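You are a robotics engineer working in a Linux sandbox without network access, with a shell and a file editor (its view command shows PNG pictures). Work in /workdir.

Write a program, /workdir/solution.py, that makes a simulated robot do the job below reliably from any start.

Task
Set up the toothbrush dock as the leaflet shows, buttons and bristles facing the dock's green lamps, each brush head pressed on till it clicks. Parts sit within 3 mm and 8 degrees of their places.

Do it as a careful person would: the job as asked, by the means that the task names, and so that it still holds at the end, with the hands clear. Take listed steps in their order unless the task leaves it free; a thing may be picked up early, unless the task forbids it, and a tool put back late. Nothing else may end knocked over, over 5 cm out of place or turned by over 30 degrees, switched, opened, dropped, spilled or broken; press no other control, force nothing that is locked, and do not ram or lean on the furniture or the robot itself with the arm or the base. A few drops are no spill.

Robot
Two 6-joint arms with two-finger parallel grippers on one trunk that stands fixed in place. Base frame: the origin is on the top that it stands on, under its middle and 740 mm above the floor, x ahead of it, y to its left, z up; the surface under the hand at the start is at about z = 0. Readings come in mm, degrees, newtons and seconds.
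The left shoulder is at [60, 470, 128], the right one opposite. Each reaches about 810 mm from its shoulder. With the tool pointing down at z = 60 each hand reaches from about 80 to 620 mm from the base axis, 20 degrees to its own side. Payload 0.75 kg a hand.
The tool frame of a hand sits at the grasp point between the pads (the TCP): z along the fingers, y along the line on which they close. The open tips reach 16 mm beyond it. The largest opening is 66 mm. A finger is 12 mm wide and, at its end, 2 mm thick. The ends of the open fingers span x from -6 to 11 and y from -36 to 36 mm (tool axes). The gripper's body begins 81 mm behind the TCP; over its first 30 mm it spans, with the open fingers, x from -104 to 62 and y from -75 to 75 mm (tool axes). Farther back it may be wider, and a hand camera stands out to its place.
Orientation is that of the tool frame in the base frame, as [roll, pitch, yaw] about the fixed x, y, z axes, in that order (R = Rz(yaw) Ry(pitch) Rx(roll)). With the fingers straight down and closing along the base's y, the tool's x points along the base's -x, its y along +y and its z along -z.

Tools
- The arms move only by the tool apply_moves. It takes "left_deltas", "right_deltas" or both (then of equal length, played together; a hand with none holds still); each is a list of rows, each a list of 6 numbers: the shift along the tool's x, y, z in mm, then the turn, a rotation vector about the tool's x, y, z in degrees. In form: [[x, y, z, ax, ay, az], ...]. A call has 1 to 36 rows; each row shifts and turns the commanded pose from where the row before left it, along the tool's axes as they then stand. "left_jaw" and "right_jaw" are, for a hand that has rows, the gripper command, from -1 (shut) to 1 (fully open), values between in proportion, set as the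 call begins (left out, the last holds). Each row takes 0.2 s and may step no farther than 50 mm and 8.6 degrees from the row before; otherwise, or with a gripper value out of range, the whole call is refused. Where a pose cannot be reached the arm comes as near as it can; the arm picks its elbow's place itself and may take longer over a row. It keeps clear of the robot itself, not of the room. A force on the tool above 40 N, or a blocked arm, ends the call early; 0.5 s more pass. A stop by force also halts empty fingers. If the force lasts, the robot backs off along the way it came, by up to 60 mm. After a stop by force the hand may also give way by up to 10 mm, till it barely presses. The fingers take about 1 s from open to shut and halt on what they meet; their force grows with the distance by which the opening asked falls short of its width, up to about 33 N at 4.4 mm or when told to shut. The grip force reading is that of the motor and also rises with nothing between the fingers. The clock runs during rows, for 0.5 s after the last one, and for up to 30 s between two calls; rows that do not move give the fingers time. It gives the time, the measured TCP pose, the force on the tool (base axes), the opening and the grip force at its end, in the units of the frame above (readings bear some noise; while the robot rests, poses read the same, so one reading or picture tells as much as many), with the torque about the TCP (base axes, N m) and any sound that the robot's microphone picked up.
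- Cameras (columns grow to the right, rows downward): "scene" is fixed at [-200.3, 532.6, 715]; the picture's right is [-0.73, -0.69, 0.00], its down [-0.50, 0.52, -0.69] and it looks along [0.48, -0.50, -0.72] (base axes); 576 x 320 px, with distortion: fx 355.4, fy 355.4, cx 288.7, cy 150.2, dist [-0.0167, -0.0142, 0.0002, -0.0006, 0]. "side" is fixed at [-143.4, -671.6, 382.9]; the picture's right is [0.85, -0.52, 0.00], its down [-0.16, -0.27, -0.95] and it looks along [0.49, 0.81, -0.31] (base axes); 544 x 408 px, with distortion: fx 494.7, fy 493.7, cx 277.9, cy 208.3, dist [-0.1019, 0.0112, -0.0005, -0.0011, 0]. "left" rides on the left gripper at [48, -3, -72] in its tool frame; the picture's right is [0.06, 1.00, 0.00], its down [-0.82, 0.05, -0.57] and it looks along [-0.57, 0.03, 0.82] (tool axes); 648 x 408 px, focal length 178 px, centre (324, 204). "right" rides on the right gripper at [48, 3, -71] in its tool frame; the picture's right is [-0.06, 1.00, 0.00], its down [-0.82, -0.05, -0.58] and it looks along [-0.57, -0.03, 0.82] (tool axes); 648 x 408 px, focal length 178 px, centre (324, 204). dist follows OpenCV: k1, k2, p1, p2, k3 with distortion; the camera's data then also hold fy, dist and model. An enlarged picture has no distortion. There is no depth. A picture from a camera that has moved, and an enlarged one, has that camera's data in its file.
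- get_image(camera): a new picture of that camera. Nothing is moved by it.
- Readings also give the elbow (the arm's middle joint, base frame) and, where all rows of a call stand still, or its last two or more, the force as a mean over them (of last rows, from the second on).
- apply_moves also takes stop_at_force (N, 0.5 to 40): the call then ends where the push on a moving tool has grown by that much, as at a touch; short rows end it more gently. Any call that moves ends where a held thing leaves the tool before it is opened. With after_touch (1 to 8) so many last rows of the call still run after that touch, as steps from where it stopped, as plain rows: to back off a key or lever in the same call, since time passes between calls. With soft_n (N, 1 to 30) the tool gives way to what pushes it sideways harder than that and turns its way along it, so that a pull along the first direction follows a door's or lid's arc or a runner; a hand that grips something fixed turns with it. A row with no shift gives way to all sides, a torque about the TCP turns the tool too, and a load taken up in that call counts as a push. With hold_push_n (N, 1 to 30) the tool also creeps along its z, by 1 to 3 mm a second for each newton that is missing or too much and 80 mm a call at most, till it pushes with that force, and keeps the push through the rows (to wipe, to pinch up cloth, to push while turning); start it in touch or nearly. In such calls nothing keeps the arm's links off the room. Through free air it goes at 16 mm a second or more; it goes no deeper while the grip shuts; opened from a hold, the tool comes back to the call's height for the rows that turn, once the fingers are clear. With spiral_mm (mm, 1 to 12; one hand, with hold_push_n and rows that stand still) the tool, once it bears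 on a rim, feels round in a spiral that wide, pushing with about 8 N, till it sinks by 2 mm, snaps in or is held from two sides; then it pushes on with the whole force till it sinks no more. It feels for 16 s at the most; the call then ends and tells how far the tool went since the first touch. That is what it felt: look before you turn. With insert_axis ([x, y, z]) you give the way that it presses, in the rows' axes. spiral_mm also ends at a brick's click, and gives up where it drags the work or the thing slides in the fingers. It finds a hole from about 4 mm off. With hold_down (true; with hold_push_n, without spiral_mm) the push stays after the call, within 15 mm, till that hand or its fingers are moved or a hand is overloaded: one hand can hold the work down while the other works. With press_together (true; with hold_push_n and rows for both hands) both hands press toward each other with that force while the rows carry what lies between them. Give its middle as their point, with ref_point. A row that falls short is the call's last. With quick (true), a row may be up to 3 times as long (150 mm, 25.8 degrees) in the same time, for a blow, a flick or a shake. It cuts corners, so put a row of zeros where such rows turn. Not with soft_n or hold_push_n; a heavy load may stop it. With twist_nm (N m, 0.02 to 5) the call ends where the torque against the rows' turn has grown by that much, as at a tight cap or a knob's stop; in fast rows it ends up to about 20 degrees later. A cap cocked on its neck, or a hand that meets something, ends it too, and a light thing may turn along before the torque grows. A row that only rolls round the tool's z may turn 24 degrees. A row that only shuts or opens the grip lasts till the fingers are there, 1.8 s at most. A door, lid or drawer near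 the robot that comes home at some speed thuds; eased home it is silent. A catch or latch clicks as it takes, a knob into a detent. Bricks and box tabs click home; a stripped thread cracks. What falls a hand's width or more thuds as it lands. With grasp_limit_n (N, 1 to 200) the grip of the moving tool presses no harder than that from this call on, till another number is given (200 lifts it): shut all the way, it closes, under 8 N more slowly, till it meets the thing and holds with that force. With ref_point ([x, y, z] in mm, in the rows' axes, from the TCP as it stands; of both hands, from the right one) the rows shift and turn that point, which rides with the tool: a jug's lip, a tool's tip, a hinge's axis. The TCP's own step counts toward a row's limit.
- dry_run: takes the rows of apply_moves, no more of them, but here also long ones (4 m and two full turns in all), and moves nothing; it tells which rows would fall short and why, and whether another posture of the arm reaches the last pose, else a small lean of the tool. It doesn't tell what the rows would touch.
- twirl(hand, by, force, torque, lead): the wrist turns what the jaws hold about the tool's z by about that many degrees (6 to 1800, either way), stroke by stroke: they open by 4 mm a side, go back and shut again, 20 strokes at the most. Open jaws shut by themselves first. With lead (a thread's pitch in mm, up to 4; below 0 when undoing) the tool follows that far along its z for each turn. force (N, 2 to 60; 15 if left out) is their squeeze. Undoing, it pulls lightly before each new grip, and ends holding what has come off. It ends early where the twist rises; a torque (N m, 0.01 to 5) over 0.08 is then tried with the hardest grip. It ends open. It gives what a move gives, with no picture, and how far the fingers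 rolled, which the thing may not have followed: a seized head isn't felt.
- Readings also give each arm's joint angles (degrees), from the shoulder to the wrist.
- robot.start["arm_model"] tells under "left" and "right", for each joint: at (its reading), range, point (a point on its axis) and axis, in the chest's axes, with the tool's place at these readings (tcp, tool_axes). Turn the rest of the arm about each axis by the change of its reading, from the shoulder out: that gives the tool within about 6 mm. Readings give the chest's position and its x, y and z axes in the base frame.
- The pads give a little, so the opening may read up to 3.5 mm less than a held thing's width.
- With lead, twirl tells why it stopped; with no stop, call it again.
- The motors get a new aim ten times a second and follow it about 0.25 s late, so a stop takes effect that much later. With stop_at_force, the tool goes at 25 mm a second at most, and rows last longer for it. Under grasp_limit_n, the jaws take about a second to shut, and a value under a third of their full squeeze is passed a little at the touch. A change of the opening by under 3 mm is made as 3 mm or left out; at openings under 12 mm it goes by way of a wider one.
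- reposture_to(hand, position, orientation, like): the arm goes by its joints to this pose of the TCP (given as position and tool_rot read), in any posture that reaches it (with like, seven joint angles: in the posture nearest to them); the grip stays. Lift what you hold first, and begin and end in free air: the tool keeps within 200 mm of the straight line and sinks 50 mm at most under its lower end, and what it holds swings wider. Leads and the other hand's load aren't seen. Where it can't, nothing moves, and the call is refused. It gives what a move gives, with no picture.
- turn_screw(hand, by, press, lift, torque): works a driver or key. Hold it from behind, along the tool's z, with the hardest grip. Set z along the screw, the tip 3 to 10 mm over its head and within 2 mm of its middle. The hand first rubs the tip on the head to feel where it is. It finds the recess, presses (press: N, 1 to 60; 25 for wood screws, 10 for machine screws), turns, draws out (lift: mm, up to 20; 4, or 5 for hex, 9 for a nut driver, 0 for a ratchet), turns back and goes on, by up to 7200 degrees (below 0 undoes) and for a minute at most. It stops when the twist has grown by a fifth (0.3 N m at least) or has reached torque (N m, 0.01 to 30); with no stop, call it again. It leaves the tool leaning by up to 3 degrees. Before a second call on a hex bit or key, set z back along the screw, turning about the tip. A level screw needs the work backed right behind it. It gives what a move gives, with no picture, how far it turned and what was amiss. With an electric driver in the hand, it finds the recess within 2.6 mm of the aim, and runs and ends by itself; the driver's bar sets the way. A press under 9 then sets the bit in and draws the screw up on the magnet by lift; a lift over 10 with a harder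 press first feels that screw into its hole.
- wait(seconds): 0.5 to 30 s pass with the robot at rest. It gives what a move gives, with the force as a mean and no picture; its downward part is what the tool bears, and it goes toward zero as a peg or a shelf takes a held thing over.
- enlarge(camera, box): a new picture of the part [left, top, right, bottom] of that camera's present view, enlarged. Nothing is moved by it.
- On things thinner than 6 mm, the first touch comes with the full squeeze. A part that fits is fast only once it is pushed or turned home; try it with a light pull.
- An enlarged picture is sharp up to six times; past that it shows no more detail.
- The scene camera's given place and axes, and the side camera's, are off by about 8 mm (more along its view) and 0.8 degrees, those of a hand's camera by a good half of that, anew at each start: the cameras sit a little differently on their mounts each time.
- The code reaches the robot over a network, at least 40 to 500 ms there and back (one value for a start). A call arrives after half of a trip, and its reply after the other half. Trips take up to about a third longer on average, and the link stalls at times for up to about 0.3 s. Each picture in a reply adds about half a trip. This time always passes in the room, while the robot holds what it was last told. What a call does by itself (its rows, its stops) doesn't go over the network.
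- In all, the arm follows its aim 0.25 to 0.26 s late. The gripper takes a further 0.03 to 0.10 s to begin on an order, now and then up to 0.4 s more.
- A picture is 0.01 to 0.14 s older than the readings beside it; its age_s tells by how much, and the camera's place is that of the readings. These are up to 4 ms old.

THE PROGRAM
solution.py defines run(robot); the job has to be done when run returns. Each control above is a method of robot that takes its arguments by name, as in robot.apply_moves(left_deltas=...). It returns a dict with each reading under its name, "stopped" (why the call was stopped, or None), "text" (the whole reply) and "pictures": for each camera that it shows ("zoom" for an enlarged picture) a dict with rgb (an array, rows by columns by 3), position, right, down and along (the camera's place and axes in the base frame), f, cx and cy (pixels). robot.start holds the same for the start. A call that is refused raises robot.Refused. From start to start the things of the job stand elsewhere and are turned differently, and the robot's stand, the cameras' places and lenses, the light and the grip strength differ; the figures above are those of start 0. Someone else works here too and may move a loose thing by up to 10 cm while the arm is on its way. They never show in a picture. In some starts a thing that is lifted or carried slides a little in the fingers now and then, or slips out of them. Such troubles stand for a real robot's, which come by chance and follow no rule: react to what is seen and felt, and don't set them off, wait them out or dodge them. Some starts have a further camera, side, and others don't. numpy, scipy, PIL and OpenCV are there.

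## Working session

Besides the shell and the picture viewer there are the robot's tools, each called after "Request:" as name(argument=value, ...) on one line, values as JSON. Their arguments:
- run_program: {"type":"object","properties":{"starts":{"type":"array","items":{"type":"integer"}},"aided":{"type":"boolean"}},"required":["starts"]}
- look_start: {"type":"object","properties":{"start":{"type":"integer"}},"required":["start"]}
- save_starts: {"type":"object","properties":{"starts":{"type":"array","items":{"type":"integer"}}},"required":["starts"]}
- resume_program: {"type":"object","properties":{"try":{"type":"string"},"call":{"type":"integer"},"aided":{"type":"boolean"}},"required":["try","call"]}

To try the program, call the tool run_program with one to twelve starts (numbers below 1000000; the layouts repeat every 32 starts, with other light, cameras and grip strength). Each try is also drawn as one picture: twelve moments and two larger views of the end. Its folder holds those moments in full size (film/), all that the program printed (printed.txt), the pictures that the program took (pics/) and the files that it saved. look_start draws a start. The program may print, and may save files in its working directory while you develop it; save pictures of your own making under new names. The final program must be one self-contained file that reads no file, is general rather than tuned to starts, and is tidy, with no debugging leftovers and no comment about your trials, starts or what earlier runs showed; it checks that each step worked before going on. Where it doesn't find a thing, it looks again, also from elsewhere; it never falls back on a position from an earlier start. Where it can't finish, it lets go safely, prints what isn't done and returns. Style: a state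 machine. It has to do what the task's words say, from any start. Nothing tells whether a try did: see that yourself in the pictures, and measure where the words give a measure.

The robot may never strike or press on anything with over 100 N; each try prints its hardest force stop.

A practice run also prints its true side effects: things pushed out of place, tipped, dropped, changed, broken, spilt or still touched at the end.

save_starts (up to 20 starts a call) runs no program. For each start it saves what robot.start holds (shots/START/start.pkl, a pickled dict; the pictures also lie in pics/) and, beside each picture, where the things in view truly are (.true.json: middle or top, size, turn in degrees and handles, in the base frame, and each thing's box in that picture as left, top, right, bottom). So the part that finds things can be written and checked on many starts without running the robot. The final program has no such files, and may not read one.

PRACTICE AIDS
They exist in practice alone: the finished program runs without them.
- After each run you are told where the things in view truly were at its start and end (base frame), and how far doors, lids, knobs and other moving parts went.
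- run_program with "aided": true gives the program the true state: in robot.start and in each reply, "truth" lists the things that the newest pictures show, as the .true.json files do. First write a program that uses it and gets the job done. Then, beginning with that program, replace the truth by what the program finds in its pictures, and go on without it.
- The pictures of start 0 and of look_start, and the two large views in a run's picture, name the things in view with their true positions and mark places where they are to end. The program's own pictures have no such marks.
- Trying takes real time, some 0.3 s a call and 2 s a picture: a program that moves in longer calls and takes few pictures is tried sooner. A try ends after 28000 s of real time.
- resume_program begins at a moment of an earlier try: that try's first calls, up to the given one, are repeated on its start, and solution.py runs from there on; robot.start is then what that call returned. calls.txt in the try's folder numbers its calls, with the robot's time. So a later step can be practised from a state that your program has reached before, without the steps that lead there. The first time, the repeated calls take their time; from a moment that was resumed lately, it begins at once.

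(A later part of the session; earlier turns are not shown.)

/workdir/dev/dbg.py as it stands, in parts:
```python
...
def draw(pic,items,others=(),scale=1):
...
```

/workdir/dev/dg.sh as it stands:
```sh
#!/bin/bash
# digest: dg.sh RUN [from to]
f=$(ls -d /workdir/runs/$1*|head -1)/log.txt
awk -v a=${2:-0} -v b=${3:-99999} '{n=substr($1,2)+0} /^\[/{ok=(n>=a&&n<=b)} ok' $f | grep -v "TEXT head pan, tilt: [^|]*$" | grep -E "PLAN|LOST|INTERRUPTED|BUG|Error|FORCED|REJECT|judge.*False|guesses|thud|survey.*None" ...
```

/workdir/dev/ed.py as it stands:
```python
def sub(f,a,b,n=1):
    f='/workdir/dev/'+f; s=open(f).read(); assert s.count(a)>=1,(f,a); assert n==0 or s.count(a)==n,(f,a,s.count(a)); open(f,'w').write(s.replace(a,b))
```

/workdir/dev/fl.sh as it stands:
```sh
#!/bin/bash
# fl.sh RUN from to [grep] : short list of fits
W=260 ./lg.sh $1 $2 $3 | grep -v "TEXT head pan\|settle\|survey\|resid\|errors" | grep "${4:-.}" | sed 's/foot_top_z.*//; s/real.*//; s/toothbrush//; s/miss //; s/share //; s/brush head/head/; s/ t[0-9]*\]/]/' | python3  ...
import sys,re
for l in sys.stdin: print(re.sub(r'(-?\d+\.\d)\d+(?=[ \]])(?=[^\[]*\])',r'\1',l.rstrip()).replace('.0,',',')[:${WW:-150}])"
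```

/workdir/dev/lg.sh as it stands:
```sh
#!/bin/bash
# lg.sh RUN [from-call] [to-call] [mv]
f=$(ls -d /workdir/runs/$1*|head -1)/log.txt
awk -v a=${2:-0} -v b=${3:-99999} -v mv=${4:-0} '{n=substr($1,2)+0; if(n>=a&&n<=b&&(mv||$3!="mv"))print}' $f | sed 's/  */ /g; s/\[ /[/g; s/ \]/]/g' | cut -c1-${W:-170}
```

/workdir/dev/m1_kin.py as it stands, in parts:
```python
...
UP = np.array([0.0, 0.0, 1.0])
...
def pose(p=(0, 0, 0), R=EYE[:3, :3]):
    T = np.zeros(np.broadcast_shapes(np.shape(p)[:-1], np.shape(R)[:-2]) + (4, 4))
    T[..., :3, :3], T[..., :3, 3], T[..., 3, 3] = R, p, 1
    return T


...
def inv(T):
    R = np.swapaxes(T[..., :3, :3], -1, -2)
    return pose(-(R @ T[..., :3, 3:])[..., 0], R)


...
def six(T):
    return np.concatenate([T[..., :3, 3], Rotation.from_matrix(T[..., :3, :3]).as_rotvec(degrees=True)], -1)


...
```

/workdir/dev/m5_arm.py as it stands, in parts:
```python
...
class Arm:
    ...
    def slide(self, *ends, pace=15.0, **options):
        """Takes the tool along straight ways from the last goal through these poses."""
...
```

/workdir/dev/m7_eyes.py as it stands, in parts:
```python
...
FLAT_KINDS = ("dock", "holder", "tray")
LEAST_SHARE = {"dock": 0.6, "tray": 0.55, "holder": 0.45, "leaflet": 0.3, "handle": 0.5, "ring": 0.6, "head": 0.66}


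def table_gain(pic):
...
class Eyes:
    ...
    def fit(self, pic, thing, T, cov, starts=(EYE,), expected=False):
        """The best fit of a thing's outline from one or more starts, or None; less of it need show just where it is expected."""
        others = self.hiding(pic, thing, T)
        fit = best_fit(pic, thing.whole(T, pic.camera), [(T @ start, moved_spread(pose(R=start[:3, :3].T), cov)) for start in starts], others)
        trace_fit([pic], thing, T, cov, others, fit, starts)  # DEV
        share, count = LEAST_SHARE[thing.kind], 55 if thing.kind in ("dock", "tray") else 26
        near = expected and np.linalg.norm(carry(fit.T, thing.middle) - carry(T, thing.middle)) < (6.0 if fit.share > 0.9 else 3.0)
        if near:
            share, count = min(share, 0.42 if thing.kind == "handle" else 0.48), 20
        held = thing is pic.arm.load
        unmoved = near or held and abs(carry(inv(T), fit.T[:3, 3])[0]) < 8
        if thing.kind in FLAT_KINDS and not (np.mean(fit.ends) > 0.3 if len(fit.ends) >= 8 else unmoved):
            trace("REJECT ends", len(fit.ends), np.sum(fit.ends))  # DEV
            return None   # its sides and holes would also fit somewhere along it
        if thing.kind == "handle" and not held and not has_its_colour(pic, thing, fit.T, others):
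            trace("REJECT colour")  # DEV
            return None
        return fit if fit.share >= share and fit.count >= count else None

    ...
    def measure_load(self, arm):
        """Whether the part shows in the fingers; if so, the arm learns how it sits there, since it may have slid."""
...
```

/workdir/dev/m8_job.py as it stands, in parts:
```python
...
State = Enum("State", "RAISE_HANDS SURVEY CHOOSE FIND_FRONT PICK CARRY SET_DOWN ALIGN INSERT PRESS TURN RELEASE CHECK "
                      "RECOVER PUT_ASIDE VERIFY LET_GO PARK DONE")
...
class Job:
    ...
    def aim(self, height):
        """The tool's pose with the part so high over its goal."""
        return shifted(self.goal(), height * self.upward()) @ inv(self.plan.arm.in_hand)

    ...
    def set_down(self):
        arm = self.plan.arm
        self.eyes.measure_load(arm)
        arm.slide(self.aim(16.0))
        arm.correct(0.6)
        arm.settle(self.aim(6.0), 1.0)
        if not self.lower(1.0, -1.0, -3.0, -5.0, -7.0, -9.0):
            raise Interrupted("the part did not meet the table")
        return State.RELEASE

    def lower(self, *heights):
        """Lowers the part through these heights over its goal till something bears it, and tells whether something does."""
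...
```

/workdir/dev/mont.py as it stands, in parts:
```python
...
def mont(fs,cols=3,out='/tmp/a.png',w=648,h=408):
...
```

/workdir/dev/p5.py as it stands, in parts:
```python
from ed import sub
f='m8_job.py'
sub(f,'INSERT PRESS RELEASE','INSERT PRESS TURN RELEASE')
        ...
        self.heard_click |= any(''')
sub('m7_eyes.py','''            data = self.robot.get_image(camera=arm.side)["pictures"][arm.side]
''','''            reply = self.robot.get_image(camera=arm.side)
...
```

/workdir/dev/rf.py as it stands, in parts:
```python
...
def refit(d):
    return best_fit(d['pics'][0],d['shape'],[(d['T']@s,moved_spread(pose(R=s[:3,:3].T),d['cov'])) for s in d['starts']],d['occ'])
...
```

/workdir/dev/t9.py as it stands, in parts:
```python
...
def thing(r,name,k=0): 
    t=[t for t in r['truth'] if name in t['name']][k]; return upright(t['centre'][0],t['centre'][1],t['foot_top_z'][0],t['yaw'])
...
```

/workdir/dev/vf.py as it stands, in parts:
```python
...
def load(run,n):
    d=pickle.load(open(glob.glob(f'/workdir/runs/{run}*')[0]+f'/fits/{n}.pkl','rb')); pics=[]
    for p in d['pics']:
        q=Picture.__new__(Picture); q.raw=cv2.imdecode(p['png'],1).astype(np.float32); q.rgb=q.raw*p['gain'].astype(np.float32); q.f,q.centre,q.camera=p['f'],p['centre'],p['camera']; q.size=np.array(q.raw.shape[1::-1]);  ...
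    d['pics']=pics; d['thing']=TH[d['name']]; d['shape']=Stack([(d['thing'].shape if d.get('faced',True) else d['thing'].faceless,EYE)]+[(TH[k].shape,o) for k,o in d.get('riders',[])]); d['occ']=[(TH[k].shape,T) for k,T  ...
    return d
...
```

View /workdir/runs/048_start183/film.png

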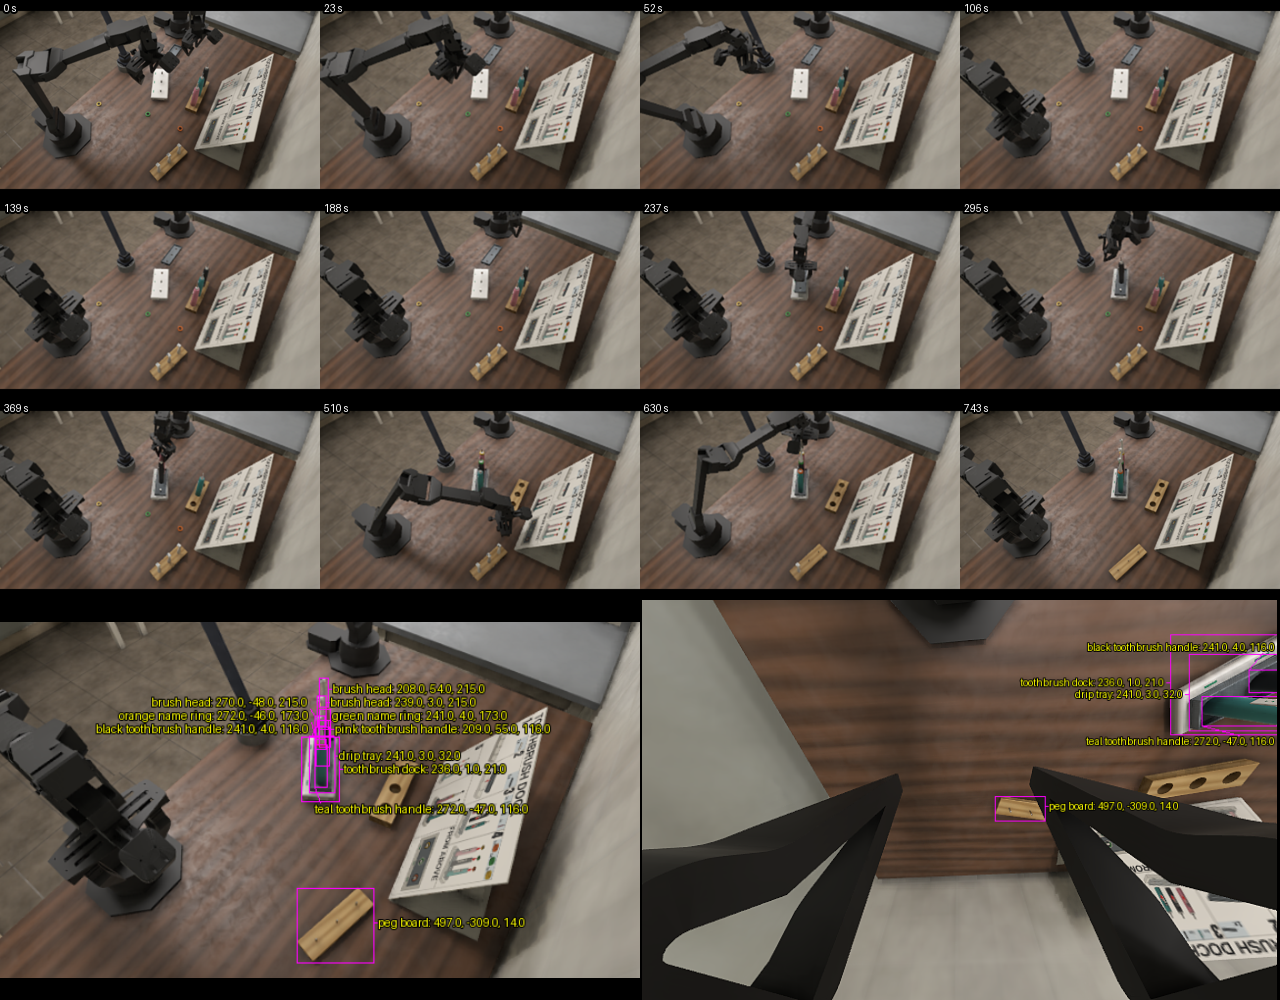

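```bash
cd /workdir/dev; WW=165 ./fl.sh 048_start169 55 62; WW=165 ./fl.sh 048_start180 57 64;  WW=165 ./fl.sh 048_start182 170 176; WW=165 ./fl.sh 048_start183 250 254; W=150 ./dg.sh 048_start185 335 360
```

```text
[57] fit 11 handle block l 0.84 n 108 0.08 sur 0.6 f 673 moved [-1.2 1.8 1.5 -0.0 -0.0 -0.3] true [225, 458, 12.0] -121 tilt=0
[57] REJECT ends 28 8
[59] fit 12 handle block l 0.81 n 113 0.27 sur 0.5 f 644 moved [-0.8 1.9 0.8 0.2 -0.1 -0.4] true [225, 458, 12.0] -121 tilt=0
[59] guesses drip tray [(1.56, array([203., 256., 0., 0., 0., 162.])), (0.84, array([168., 263., 0., 0., 0., 162.])), (0.71, array([245., 242., 0., 0., 0., 162.]))]
[61] fit 13 drip tray l 0.99 n 303 0.46 sur 0.5 f 677 moved [6.0 7.7 -0.3 0.0 -0.1 -1.3] true [191, 251, 8.0] -20 tilt=0
[59] fit 11 handle block l 0.84 n 108 0.11 sur 1.6 f 550 moved [-6.0 -6.1 2.5 -0.0 -0.0 -2.3] true [404, 415, 12.0] -110 tilt=0
[59] REJECT ends 28 8
[61] fit 12 handle block l 0.78 n 109 0.18 sur 1.4 f 670 moved [-6.1 -4.5 1.7 0.0 0.2 -2.3] true [404, 415, 12.0] -110 tilt=0
[61] guesses drip tray [(0.91, array([231., 410., 0., 0., 0., 48.])), (0.52, array([203., 382., 0., 0., 0., 48.])), (0.29, array([175., 361., 0., 0., 0., 48.]))]
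[63] fit 13 drip tray l 0.96 n 300 0.24 sur 1.0 f 759 moved [-10.9 -4.9 -0.4 0. 0.4 -0.5] true [222, 404, 8.0] -132 tilt=0
[170] STATE CHECK teal handle
[171] fit 67 teal handle l 0.97 n 150 0.30 sur 0.8 f 447 moved [-0.9 0.9 -0.1 -0.1 0.2 -1.0] true [66, 149, 116.0] -178 tilt=0
[171] panel teal handle True 0.22 -3.0 0.22 False
[172] fit 68 dock l 0.00 n 0.0 9.00 sur 0.0 f 273 moved [0. 0. 0. 0. 0. 0.] true [125, 156, 21.0] -179 tilt=0
[172] fit 69 dock l 0.00 n 0.0 9.00 sur 0.0 f 273 moved [0. 0. 0. 0. 0. 0.] true [125, 156, 21.0] -179 tilt=0
[172] REJECT ends 0 0.0
[172] judge teal handle [-1. 0.9 -0.1 -0.1 0.2 -0.4] True -0.43
[174] fit 70 teal handle l 0.89 n 210 0.47 sur 0.6 f 640 moved [0.2 -0.3 0.0 -0.1 0.2 0.4] true [66, 149, 116.0] -178 tilt=0
[174] panel teal handle True 0.78 0.0 0.78 True
[174] fit 71 teal handle l 0.90 n 213 0.46 sur 0.1 f 640 moved [-0.0 -0.0 -0.0 -0.0 0.0 0.0] true [66, 149, 116.0] -178 tilt=0
[175] fit 72 dock l 1.00 n 166 0.15 sur 0.6 f 450 moved [0.4 0.0 0.2 0.2 -0.0 -0.0] true [125, 156, 21.0] -179 tilt=0
[175] judge teal handle [-0.2 -0.2 -0.2 -0.4 0.3 0.1] True 0.16
[175] STATE CHOOSE teal handle
[175] STATE FIND_FRONT black handle
[250] STATE CHECK teal handle
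[251] fit 92 teal handle r 0.94 n 183 0.45 sur 0.6 f 428 moved [-0.3 -0.7 0.1 -0.4 -0.0 0.5] true [272, -47, 116.0] -59 tilt=0
[251] panel teal handle True 0.78 0.0 0.78 False
[251] fit 93 teal handle r 0.95 n 185 0.46 sur 0.1 f 428 moved [0. -0.0 -0.0 -0.0 -0. 0.0] true [272, -47, 116.0] -59 tilt=0
[252] fit 94 dock r 1.00 n 9 0.03 sur 0.1 f 451 moved [-0.1 -0.0 0.0 -0. 0. 0.0] true [236, 2, 21.0] -58 tilt=0
[252] fit 95 dock r 0.91 n 10 0.04 sur 0.1 f 451 moved [-0.2 -0.1 -0.0 0. -0.0 0.0] true [236, 2, 21.0] -58 tilt=0
[252] REJECT ends 0 0
[252] judge teal handle [-0.3 -0.7 0.4 -0.5 -0.0 0.5] True 0.54
[252] STATE CHOOSE teal handle
[252] PLAN green ring right cost 1.9 lean 0 q [51. 15. 113. 1. 51. 2.] spot None
[252] STATE PICK green ring
[254] fit 96 green ring r 0.81 n 86 0.47 sur 0.7 f 1071 moved [-0.1 -0.0 0.5 0.0 -0.1 0.] true [292, -180, 5.0] -33 tilt=0
342 t679 LOST brush head 1
```

```bash
cd /workdir/dev; python3 vf.py 048_start169 11 12; cat rf.py; grep -n "def make_holders" -A26 m4_parts.py; grep -n END_FROM m3_edge.py
```

```text
import sys,time
from vf import *
def refit(d):
    return best_fit(d['pics'][0],d['shape'],[(d['T']@s,moved_spread(pose(R=s[:3,:3].T),d['cov'])) for s in d['starts']],d['occ'])
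if __name__=='__main__':
    run=sys.argv[1]; ims=[]; show='-v' in sys.argv
    for a in [a for a in sys.argv[2:] if a!='-v']:
        d=load(run,a); t=time.time(); f=refit(d)
        print(a,d['name'],f"old {d['share']:.2f} new {f.share:.2f} n {f.count} miss {f.miss:.2f} sur {f.surprise:.1f}",six(inv(d['fit'])@f.T),f'{time.time()-t:.2f}s')
        if show:
            im=draw(d['pics'][0],[(d['shape'],f.T)],d['occ']); cv2.putText(im,f"{a} {d['name']} {f.share:.2f}",(20,20),0,.6,(255,255,0),2); ims.append(im)
    if show:
        c=min(len(ims),3) if len(ims)!=4 else 2; w=648 if len(ims)<=4 else 520
        mont(ims,c,w=w,h=w*408//648)
192:def make_holders():
193-    return make_holder("handle block", (200, 56, 24), 65, 5), make_holder("peg board", (170, 50, 12), 55, 12, 28)
194-
195-
196-def make_leaflet():
197-    face = pose((0, -48, 132.5), spin(0, 90 - np.degrees(np.arctan2(96, 265))))
198-    shape = Shape().patch((420, 282), face, WHITE, 8).solid(np.array([(x, y, z) for x in (-210, 210) for y, z in ((-95, 0), (96, 0), (0, 264))]))
199-    x, y = mesh(np.linspace(-198, 198, 9), (-130, -90, -30, 40))
200-    inner = carry(face, np.column_stack([x, y, 0 * x]))
201-    x, y = np.hstack([mesh(np.linspace(-200, 200, 9), [-162]), mesh((-232, 232), (-135, -115, -95, -70))])
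202-    boxes = [(face @ pose((0, 0, -10)), np.array([210, 141, 10])), (pose((0, 48, 132.5)), np.array([210, 48, 132.5]))]
203-    return Thing("leaflet", "leaflet", shape, WHITE, (420, 193, 265), (inner, carry(face, np.column_stack([x, y, 0 * x]))), boxes)
204-
205-
206-def make_pole():
207-    """The pole between the arms, which is part of the robot."""
208-    foot, knee = np.array([0.0, 0, 108]), np.array([-156.0, -5, 573])
209-    shape = Shape().turned([(52, 0), (52, 112)], BLACK, 200, 4).turned([(25, 0), (25, 490)], BLACK, 900, 4, pose(foot, swing(UP, knee - foot)))
210-    pole = Thing("pole", "pole", shape, BLACK, (330, 104, 580), (None, None), [], [((0, 0, 0), (0, 0, 66), 54), (foot, knee, 28)])
211-    pole.T = EYE
212-    return pole
213-
214-
9:END_FROM = 75.0       # mm from the middle of a long thing, beyond which only its ends lie across it
120:    at_end = (np.abs(points[:, 0]) > END_FROM) & (np.abs(normals[:, 0]) > 0.4)
```

View /tmp/a.png

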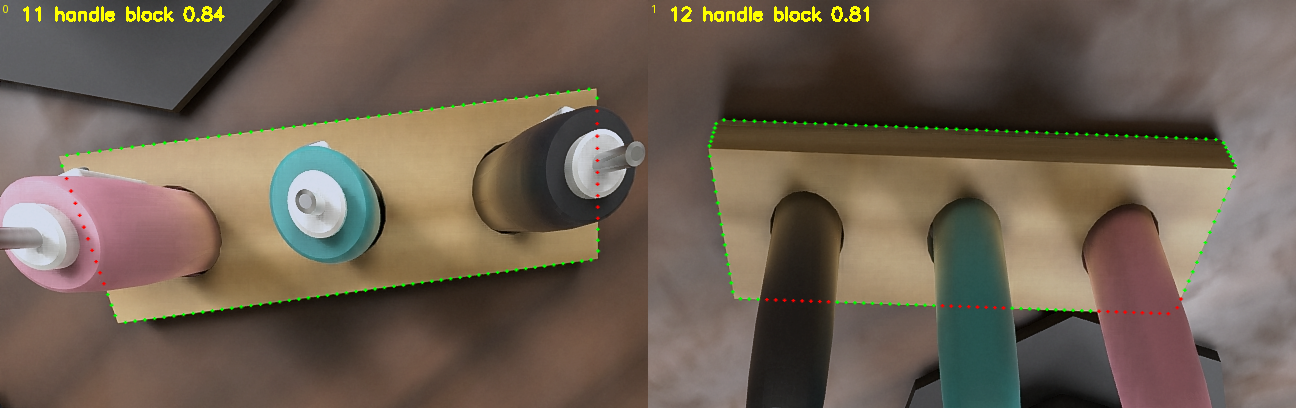

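```bash
cd /workdir/dev; cat > /tmp/e.py <<'E'
from ed import sub
sub('m7_eyes.py','''        if thing.kind in FLAT_KINDS and not (np.mean(fit.ends) > 0.3 if len(fit.ends) >= 8 else unmoved):
''','''        if thing.kind in LEAST_ENDS and not (np.mean(fit.ends) > LEAST_ENDS[thing.kind] if len(fit.ends) >= 8 else unmoved):
''',1)
sub('m7_eyes.py','''"ring": 0.6, "head": 0.66}
''','''"ring": 0.6, "head": 0.66}
LEAST_ENDS = {"dock": 0.3, "tray": 0.3, "holder": 0.15}   # the share of its ends that has to show, for a long thing
''',1)
E
PYTHONPATH=. python3 /tmp/e.py; WW=165 ./fl.sh 048_start185 328 365 | head -50; W=200 ./lg.sh 048_start180 84 92
```

```text
[329] fit 143 head 1 r 0.96 n 105 0.44 sur 0.4 f 397 moved [0.0 -0.0 0.2 -0.0 -0.0 0.3] true [188, -207, 50.0] -72 tilt=0
[329] grasp off [-0.0 0.1 -0.6 0.1 -0.0 0.1]
[330] grip 14.1 15.0
[332] fit 144 head 1 r 0.89 n 78 0.53 sur 0.7 f 375 moved [0.0 0.1 -0.3 0.5 -0.1 -0.3] true [186, -208, 110.0] -73 tilt=0
[332] fit 145 head 1 r 0.89 n 78 0.54 sur 0.3 f 375 moved [0.0 0.1 -0.3 0.5 -0.1 -0.8] true [186, -208, 110.0] -73 tilt=0
[332] STATE CARRY head 1
[333] STATE SET_DOWN head 1
[334] fit 146 head 1 r 0.04 n 3 0.46 sur 0.5 f 379 moved [-0.3 -0.2 -0.0 -0.3 0.4 0.1] true [303, 4, 57.0] -79 tilt=10
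[334] fit 147 head 1 r 0.39 n 17 0.38 sur 2.7 f 379 moved [2.4 1.9 -4.1 15.8 -19.5 1.1] true [303, 4, 57.0] -79 tilt=10
[334] fit 148 head 1 r 0.44 n 33 0.70 sur 3.9 f 379 moved [4.6 -0.8 -34.6 4.1 -11.5 0.0] true [303, 4, 57.0] -79 tilt=10
[337] lower 1.0 25.66 [-3.4 -0.4 34.6]
[337] STATE RELEASE head 1
[340] STATE CHECK head 1
[341] fit 149 head 1 r 0.02 n 2 0.27 sur 0.3 f 1014 moved [-0.5 0.0 -0.0 -0. -0. 0.] true [293, 47, 7.0] 99 tilt=91
[341] fit 150 head 1 r 0.02 n 2 0.07 sur 0.1 f 1014 moved [-0.5 0.0 -0.0 -0. -0. -14.] true [293, 47, 7.0] 99 tilt=91
[342] fit 151 head 1 r 0.02 n 2 0.14 sur 0.1 f 1014 moved [-0.2 -0.5 -0. -0. 0. 0.] true [293, 47, 7.0] 99 tilt=91
[342] fit 152 head 1 r 0.25 n 22 0.64 sur 1.8 f 1014 moved [-9.4 -15.7 0.1 0.8 0.3 34.0] true [293, 47, 7.0] 99 tilt=91
[342] LOST head 1
[342] STATE RECOVER head 1
[343] STATE SURVEY head 1
[360] fit 153 head 1 l 0.48 n 29 0.40 sur 1.7 f 977 moved [-10.2 -16.5 -1.8 -2.1 4.2 -51.7] true [293, 47, 7.0] 99 tilt=91
[363] fit 154 head 1 l 0.53 n 57 0.67 sur 1.8 f 1071 moved [-7.6 -12.8 -5.2 3.3 -1.2 45.1] true [293, 47, 7.0] 99 tilt=91
[363] guesses head 1 [(2.1, array([288., 88., 8., -11., 122., -122.])), (0.74, array([295., 33., 0., 0., 0., 0.])), (0.49, array([291., 73., 0., 0., 0., 0.])), (0.47
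[365] fit 155 head 1 l 0.97 n 119 0.45 sur 1.6 f 964 moved [-0.3 -0.4 80.0 -129.1 124.1 3.7] true [293, 47, 7.0] 99 tilt=91
[365] STATE CHOOSE head 1
[365] PLAN head 1 left cost 21.3 lean 45 q [-54. 22. 116. -91. 20. 113.] spot None
[365] STATE PICK head 1
[85 t184] fit 23 drip tray l share 1.00 n 274 miss 0.22 sur 0.7 f 288 moved [1.14 1.69 -0.18 -0.08 -0.13 0.19] true [222.0, 404.0, 8.0] -132 tilt=0 foot_top_z=[0.0, 16.0]
[87 t186] fit 24 drip tray l share 1.00 n 265 miss 0.25 sur 0.3 f 264 moved [0.36 0.04 -0.17 -0.07 -0.1 -0.03] true [222.0, 404.0, 8.0] -132 tilt=0 foot_top_z=[0.0, 16.0]
[88 t187] TEXT left hand out of reach, approached as far as the arm can: row 3 (row 3: the arm would meet the robot's body; short by 6.0 mm and 0.0 degrees)
[88 t187] INTERRUPTED a pose was out of reach
[88 t187] STATE RECOVER drip tray real 113 cpu 23
[89 t190] STATE CHOOSE drip tray real 114 cpu 23
[89 t190] PLAN drip tray left cost 12.5 lean 0 q [-18. -15. 151. 3. 47. 112.] spot None
[89 t190] STATE PICK drip tray real 114 cpu 23
[91 t196] fit 25 drip tray l share 1.00 n 306 miss 0.22 sur 0.5 f 307 moved [-0.6 -0.33 0.05 -0.06 0.26 -0.01] true [222.0, 404.0, 8.0] -132 tilt=0 foot_top_z=[0.0, 16.0]
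```

```bash
cd /workdir/dev; cat > t84.py <<'E'
from rf import *
d=load('048_start185','148')
for z in (-30,-40,-50):
    d['starts']=pose(np.outer((z,),UP)); f=refit(d); print(z,f.share,f.count,six(inv(d['T'])@f.T))
d['starts']=pose(np.outer((-40,),UP)); f=refit(d)
im=draw(d['pics'][0],[(d['shape'],f.T)],d['occ']); mont([im],1,w=648,h=408)
E
python3 t84.py
```

```text
-30 0.4473684210526316 34 [  4.66  -0.88 -34.47   4.24 -11.55   0.02]
-40 0.5466666666666666 41 [  6.46   0.25 -45.64   0.69  -8.46  -2.02]
-50 0.5555555555555556 40 [  8.22   1.3  -53.83  -2.02  -7.06  -0.89]
```

View /tmp/a.png

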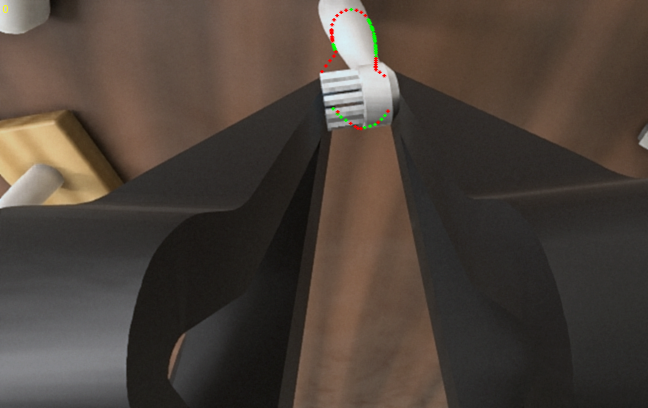

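```bash
cd /workdir/dev; cat > /tmp/e.py <<'E'
from ed import sub
sub('m8_job.py','''        arm = self.plan.arm
        self.eyes.measure_load(arm)
        arm.slide(self.aim(16.0))
''','''        arm = self.plan.arm
        if not self.eyes.measure_load(arm) and self.lower(*range(54, 17, -4)):   # a part that doesn't show may hang lower
            return State.RELEASE
        arm.slide(self.aim(16.0))
''',1)
E
PYTHONPATH=. python3 /tmp/e.py; cat m5_arm.py
```

```text
from m4_parts import *  # BUILD-DROP
from m0_dev import *  # BUILD-DROP
# ---------------------------------------------------------------- arms and their calibration

PLAY = np.array([0.1, 0.2, 0.38, 0.18, 0.24, 0.12])         # degrees by which a moving joint trails its command
PLAY_PER_LOAD = np.array([0, 0.075, 0, 0, 0, 0])            # and so many more for each N m that it bears
SAG = np.array([0, 0.12, 0.055, 0.8, 0.25, 0])              # degrees by which it gives way for each N m
REST_SCATTER = spread_of(0.1, 0.3, 0.22, 0.2, 0.25, 0.15)     # degrees by which it comes to rest off the expected place
STIFFNESS = np.array([0.75, 4.6, 3.9, 0.7, 0.65, 0.2])      # N m per degree
ARM_DOUBT = np.array([4, 4, 4, 0.5, 0.5, 0.5] + [2.2] * 6 + [0.01, 0.15, 0.15, 0.3, 0.3, 0.01] + [0.9, 0.9, 0.9, 0.4, 0.4, 0.4])
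CAMERA_NOISE = spread_of(0.5, 0.5, 0.5, 0.12, 0.12, 0.12)
FULL_OPENING = 66.0
TOUCH = 8.0   # newtons upward that are more than the joints' friction shows


class Interrupted(Exception):
    """A move ended before its last row, or the thing in the hand is gone."""


class Arm:
    """An arm: where its fingers and camera truly are, and moves that allow for the play in its joints."""

    def __init__(self, robot, side):
        self.robot, self.side = robot, side
        self.load, self.in_hand, self.held_width = None, None, 0.0
        self.heard_click, self.mount_readings = False, []
        self.take(robot.start)
        self.resync()
        self.posture_in(Picture(robot.start["pictures"][side]))
        self.eye = self.mount   # the camera, seen from the fingers
        self.set_errors(np.zeros(len(ARM_DOUBT)))

    @property
    def mount(self):
        """Where the readings put the camera on the hand."""
        return step_of(np.median(self.mount_readings, 0))

    def posture_in(self, pic):
        """The joint angles at which a picture was taken."""
        self.mount_readings.append(six(inv(fk(self.side, self.q)) @ pic.given))
        return ik(self.side, pic.given @ inv(self.mount))

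    def set_errors(self, errors):
        """Errors of the base's pose, the joints' zeros, their sag under weight, and the camera's mount."""
        self.errors = errors
        self.base = pose(SHOULDER[self.side]) @ step_of(errors[:6]) @ pose(-SHOULDER[self.side])
        self.wrist = self.eye @ step_of(errors[18:])

    def bent(self, q):
        return q + self.errors[6:12] + self.errors[12:18] * weight_torques(self.side, q)

    def camera_at(self, q):
        return self.base @ fk(self.side, self.bent(q)) @ self.wrist

    def tool_at(self, q):
        return self.camera_at(q) @ inv(self.eye)

    def joints_for(self, T):
        q = ik(self.side, inv(self.base) @ T @ self.eye @ inv(self.wrist)) - self.errors[6:12]
        return q - self.errors[12:18] * weight_torques(self.side, q)

    def camera_rates(self, q):
        """How the camera's pose, in its own axes, changes with each of the errors."""
        camera = fk(self.side, self.bent(q)) @ self.wrist
        joints = adjoint(pose(R=camera[:3, :3].T)) @ jacobian(self.side, self.bent(q), camera[:3, 3])
        return np.hstack([adjoint(inv(camera) @ pose(SHOULDER[self.side])), joints, joints * weight_torques(self.side, q), np.eye(6)])

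    @property
    def tool(self):
        return self.tool_at(self.q)

    @property
    def dropped(self):
        return self.load is not None and self.opening < self.held_width - max(1.5, 0.35 * self.held_width)

    @property
    def lead(self):
        """By how much the command has to be ahead of the goal, for the joints' play and their sag."""
        torques = weight_torques(self.side, self.goal)
        return self.leaning * (PLAY + PLAY_PER_LOAD * np.abs(torques)) - SAG * torques

    def take(self, reply):
        turn = Rotation.from_euler("xyz", reply[self.side + "_tool_rot"], degrees=True)
        self.q = ik(self.side, pose(reply[self.side + "_position"], turn.as_matrix()))
        self.opening = float(reply[self.side + "_gripper_width"])
        self.force = np.array(reply[self.side + "_force"], float)
        if self.load:
            self.load.put(self.tool @ self.in_hand)
        self.listen(reply)

    def listen(self, reply):
        self.heard_click |= any("heard" in line and ("snap" in line or "click" in line) for line in reply["text"].splitlines())

    def resync(self):
        """Takes the command to stand where the arm does."""
        self.command, self.goal, self.leaning, self.trim = self.q.copy(), self.q.copy(), np.zeros(6), np.zeros(6)
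        J = jacobian(self.side, self.q, np.zeros(3))
        self.command_doubt = 36 * J @ REST_SCATTER @ J.T

    def send(self, commands, opening=None, **options):
        """Plays a list of joint commands as rows."""
        rows = []
        for command in commands:
            whole = six(inv(fk(self.side, self.command)) @ fk(self.side, command))
            parts = 1 + int(max(np.linalg.norm(whole[:3]) / 45, np.linalg.norm(whole[3:]) / 8.2))
            poses = fk(self.side, np.linspace(self.command, command, parts + 1))
            rows += six(inv(poses[:-1]) @ poses[1:]).tolist()
            self.command = np.array(command)
        if opening is not None:
            options[self.side + "_jaw"] = float(np.clip(2 * opening / FULL_OPENING - 1, -1, 1))
        for first in range(0, len(rows), 36):
            reply = self.robot.apply_moves(**{self.side + "_deltas": rows[first:first + 36]}, **options)
            self.take(reply)
            trace_move(self, reply, len(rows))  # DEV
            if reply["stopped"] or "out of reach" in reply["text"]:
                self.resync()
                raise Interrupted(reply["stopped"] or "a pose was out of reach")
            if self.dropped:
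                self.goal = self.command - self.lead - self.trim
                raise Interrupted("the fingers are empty")

    def follow(self, path, pace=30.0, **options):
        """Goes through a list of joint angles at so many mm a row, each joint led by its play."""
        commands = []
        for q in path:
            ends = fk(self.side, np.linspace(self.goal, q, 5))
            steps = six(inv(ends[:-1]) @ ends[1:])
            length = max(np.linalg.norm(steps[:, :3], axis=1).sum() / pace, np.linalg.norm(steps[:, 3:], axis=1).sum() / min(7.0, pace / 2))
            for point in np.linspace(self.goal, q, 2 + int(length))[1:]:
                self.leaning = np.clip(self.leaning + 20 * (point - self.goal), -1, 1)
                self.goal = point
                commands.append(point + self.lead + self.trim)
        self.send(commands + commands[-1:], **options)

    def travel(self, path, pace=30.0, **options):
        """A move through free air; what is left of the way then shows where the command truly stands."""
        self.trim = np.zeros(6)
        self.follow(path, pace, **options)
        J = jacobian(self.side, self.q, np.zeros(3))
        noise = J @ REST_SCATTER @ J.T
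        gain = self.command_doubt @ np.linalg.inv(self.command_doubt + noise)
        self.command = self.command + np.linalg.solve(J, gain @ J @ np.clip(self.q - self.goal, -3, 3))
        self.command_doubt = (np.eye(6) - gain) @ self.command_doubt + 0.002 * noise

    def correct(self, gain, goal=None):
        """Takes part of what the joints still lack into the next commands."""
        self.trim = self.trim + gain * np.clip((self.goal if goal is None else goal) - self.q, -1.5, 1.5)

    def slide(self, *ends, pace=15.0, **options):
        """Takes the tool along straight ways from the last goal through these poses."""
        poses = [self.tool_at(self.goal)]
        for end in ends:
            way = six(inv(poses[-1]) @ end)
            count = 1 + int(max(np.linalg.norm(way[:3]) / (0.95 * pace), np.linalg.norm(way[3:]) / 6))
            poses += [poses[-1] @ step_of(way * k / count) for k in range(1, count + 1)]
        path = self.joints_for(np.array(poses[1:]))
        self.check_reach(path)
        self.follow(path, pace, **options)

    def check_reach(self, path):
        """Refuses a way through nearby poses on which a joint would pass its limit or have to swing round."""
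        if joint_room(path).min() < -0.4 or np.abs(np.diff(np.vstack([self.goal, path]), axis=0)).max() > 45:
            raise Interrupted("the way is out of reach")

    def settle(self, T, tolerance, point=(0, 0, 0), tries=4, rise=10.0):
        """Comes to rest at a pose from above, every joint leaning the way that it will go on; the miss counts at a point of the tool."""
        above, q = path = self.joints_for(np.array([shifted(T, rise * UP), T]))
        self.check_reach(path)
        way = np.where(q < above, -1, 1) * np.maximum(np.abs(q - above), 0.25)
        for attempt in range(tries):
            self.follow([q - way, q], 6.0)
            miss = np.r_[carry(self.tool, point) - carry(T, point), six(self.tool @ inv(T))[3:]]
            trace("settle", miss, self.goal - self.q)  # DEV
            if max(np.linalg.norm(miss[:2]), abs(miss[2]) / 3, np.linalg.norm(miss[3:])) < tolerance or self.force[2] > TOUCH + 3:
                return
            if attempt < tries - 1:
                self.correct(0.7 if attempt == 0 else 0.45)

    def push(self, T, force, point):
        """Aims at a pose, with the joints' commands so far ahead that the tool pushes with this force at a point."""
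        ahead = np.degrees(jacobian(self.side, self.q, point)[:3].T @ force) / 1000 / STIFFNESS
        self.goal = self.joints_for(T)
        self.send(list(np.linspace(self.command, self.goal + self.lead + self.trim + ahead, 4)[[1, 2, 3, 3]]))

    def relax(self):
        """Brings the command back to where the arm stands, so that it stops pressing."""
        self.goal, self.leaning, self.trim = self.q.copy(), np.zeros(6), np.zeros(6)
        self.send(list(np.linspace(self.command, self.goal + self.lead, 3)[1:]))

    def set_opening(self, opening, **options):
        self.send([self.command] * 5, opening, **options)


class Calibration:
    """Fits the errors of both arms, and the places of the things that they saw, to all sightings at once."""

    def __init__(self, arms):
        self.arms, self.marks, self.sightings = arms, [], []
        self.cov = np.diag(np.tile(ARM_DOUBT ** 2, len(arms)))

    def _rates(self, arm, q, seen, mark):
        rates = np.zeros((6, len(self.arms) * len(ARM_DOUBT) + 3 * len(self.marks)))
        first = self.arms.index(arm) * len(ARM_DOUBT)
        rates[:, first:first + len(ARM_DOUBT)] = adjoint(inv(seen)) @ arm.camera_rates(q)
        if mark is not None:
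            first = len(self.arms) * len(ARM_DOUBT) + 3 * mark
            rates[:, first:first + 3] = -np.eye(6)[:, [0, 1, 5]]
        return rates

    def doubt(self, arm, q, T, mark=None, last_view=None):
        """Covariance, in a thing's axes, of where it appears to this arm's camera, given its mark or its last view."""
        seen = inv(arm.camera_at(q)) @ T
        rates = self._rates(arm, q, seen, mark)
        if mark is None and last_view:
            rates -= self._rates(*last_view, inv(last_view[0].camera_at(last_view[1])) @ T, None)
        return rates @ self.cov @ rates.T + 2 * moved_spread(inv(seen), CAMERA_NOISE)

    def add(self, arm, q, fit, mark=None):
        """Takes in the sighting of a thing that stands on the table, and returns the number of its mark."""
        seen = inv(arm.camera_at(q)) @ fit.T
        if mark is None:
            mark = len(self.marks)
            self.marks.append(upright(*fit.T[:2, 3], 0, yaw_of(fit.T)))
        info = fit.info / 1.5
        weight = info @ np.linalg.inv(np.eye(6) + moved_spread(inv(seen), CAMERA_NOISE) @ info)
        self.sightings.append((arm, q, seen, (weight + weight.T) / 2 / max(1.0, fit.miss / 0.33) ** 6, mark))
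        for _ in range(3):
            self._improve()
        return mark

    def _improve(self):
        errors = np.concatenate([arm.errors for arm in self.arms] + [np.zeros(3 * len(self.marks))])
        prior = np.concatenate([np.tile(ARM_DOUBT ** -2, len(self.arms)), np.full(3 * len(self.marks), 1e-6)])
        normal, pull = np.diag(prior), prior * errors
        for arm, q, seen, weight, mark in self.sightings:
            miss, rates = six(inv(self.marks[mark]) @ arm.camera_at(q) @ seen), self._rates(arm, q, seen, mark)
            normal += rates.T @ weight @ rates
            pull += rates.T @ weight @ miss
        self.cov = np.linalg.inv(normal)
        errors -= self.cov @ pull
        for k, arm in enumerate(self.arms):
            arm.set_errors(errors[k * len(ARM_DOUBT):(k + 1) * len(ARM_DOUBT)])
        for k, (x, y, yaw) in enumerate(errors[len(self.arms) * len(ARM_DOUBT):].reshape(-1, 3)):
            self.marks[k] = self.marks[k] @ upright(x, y, 0, yaw)
```

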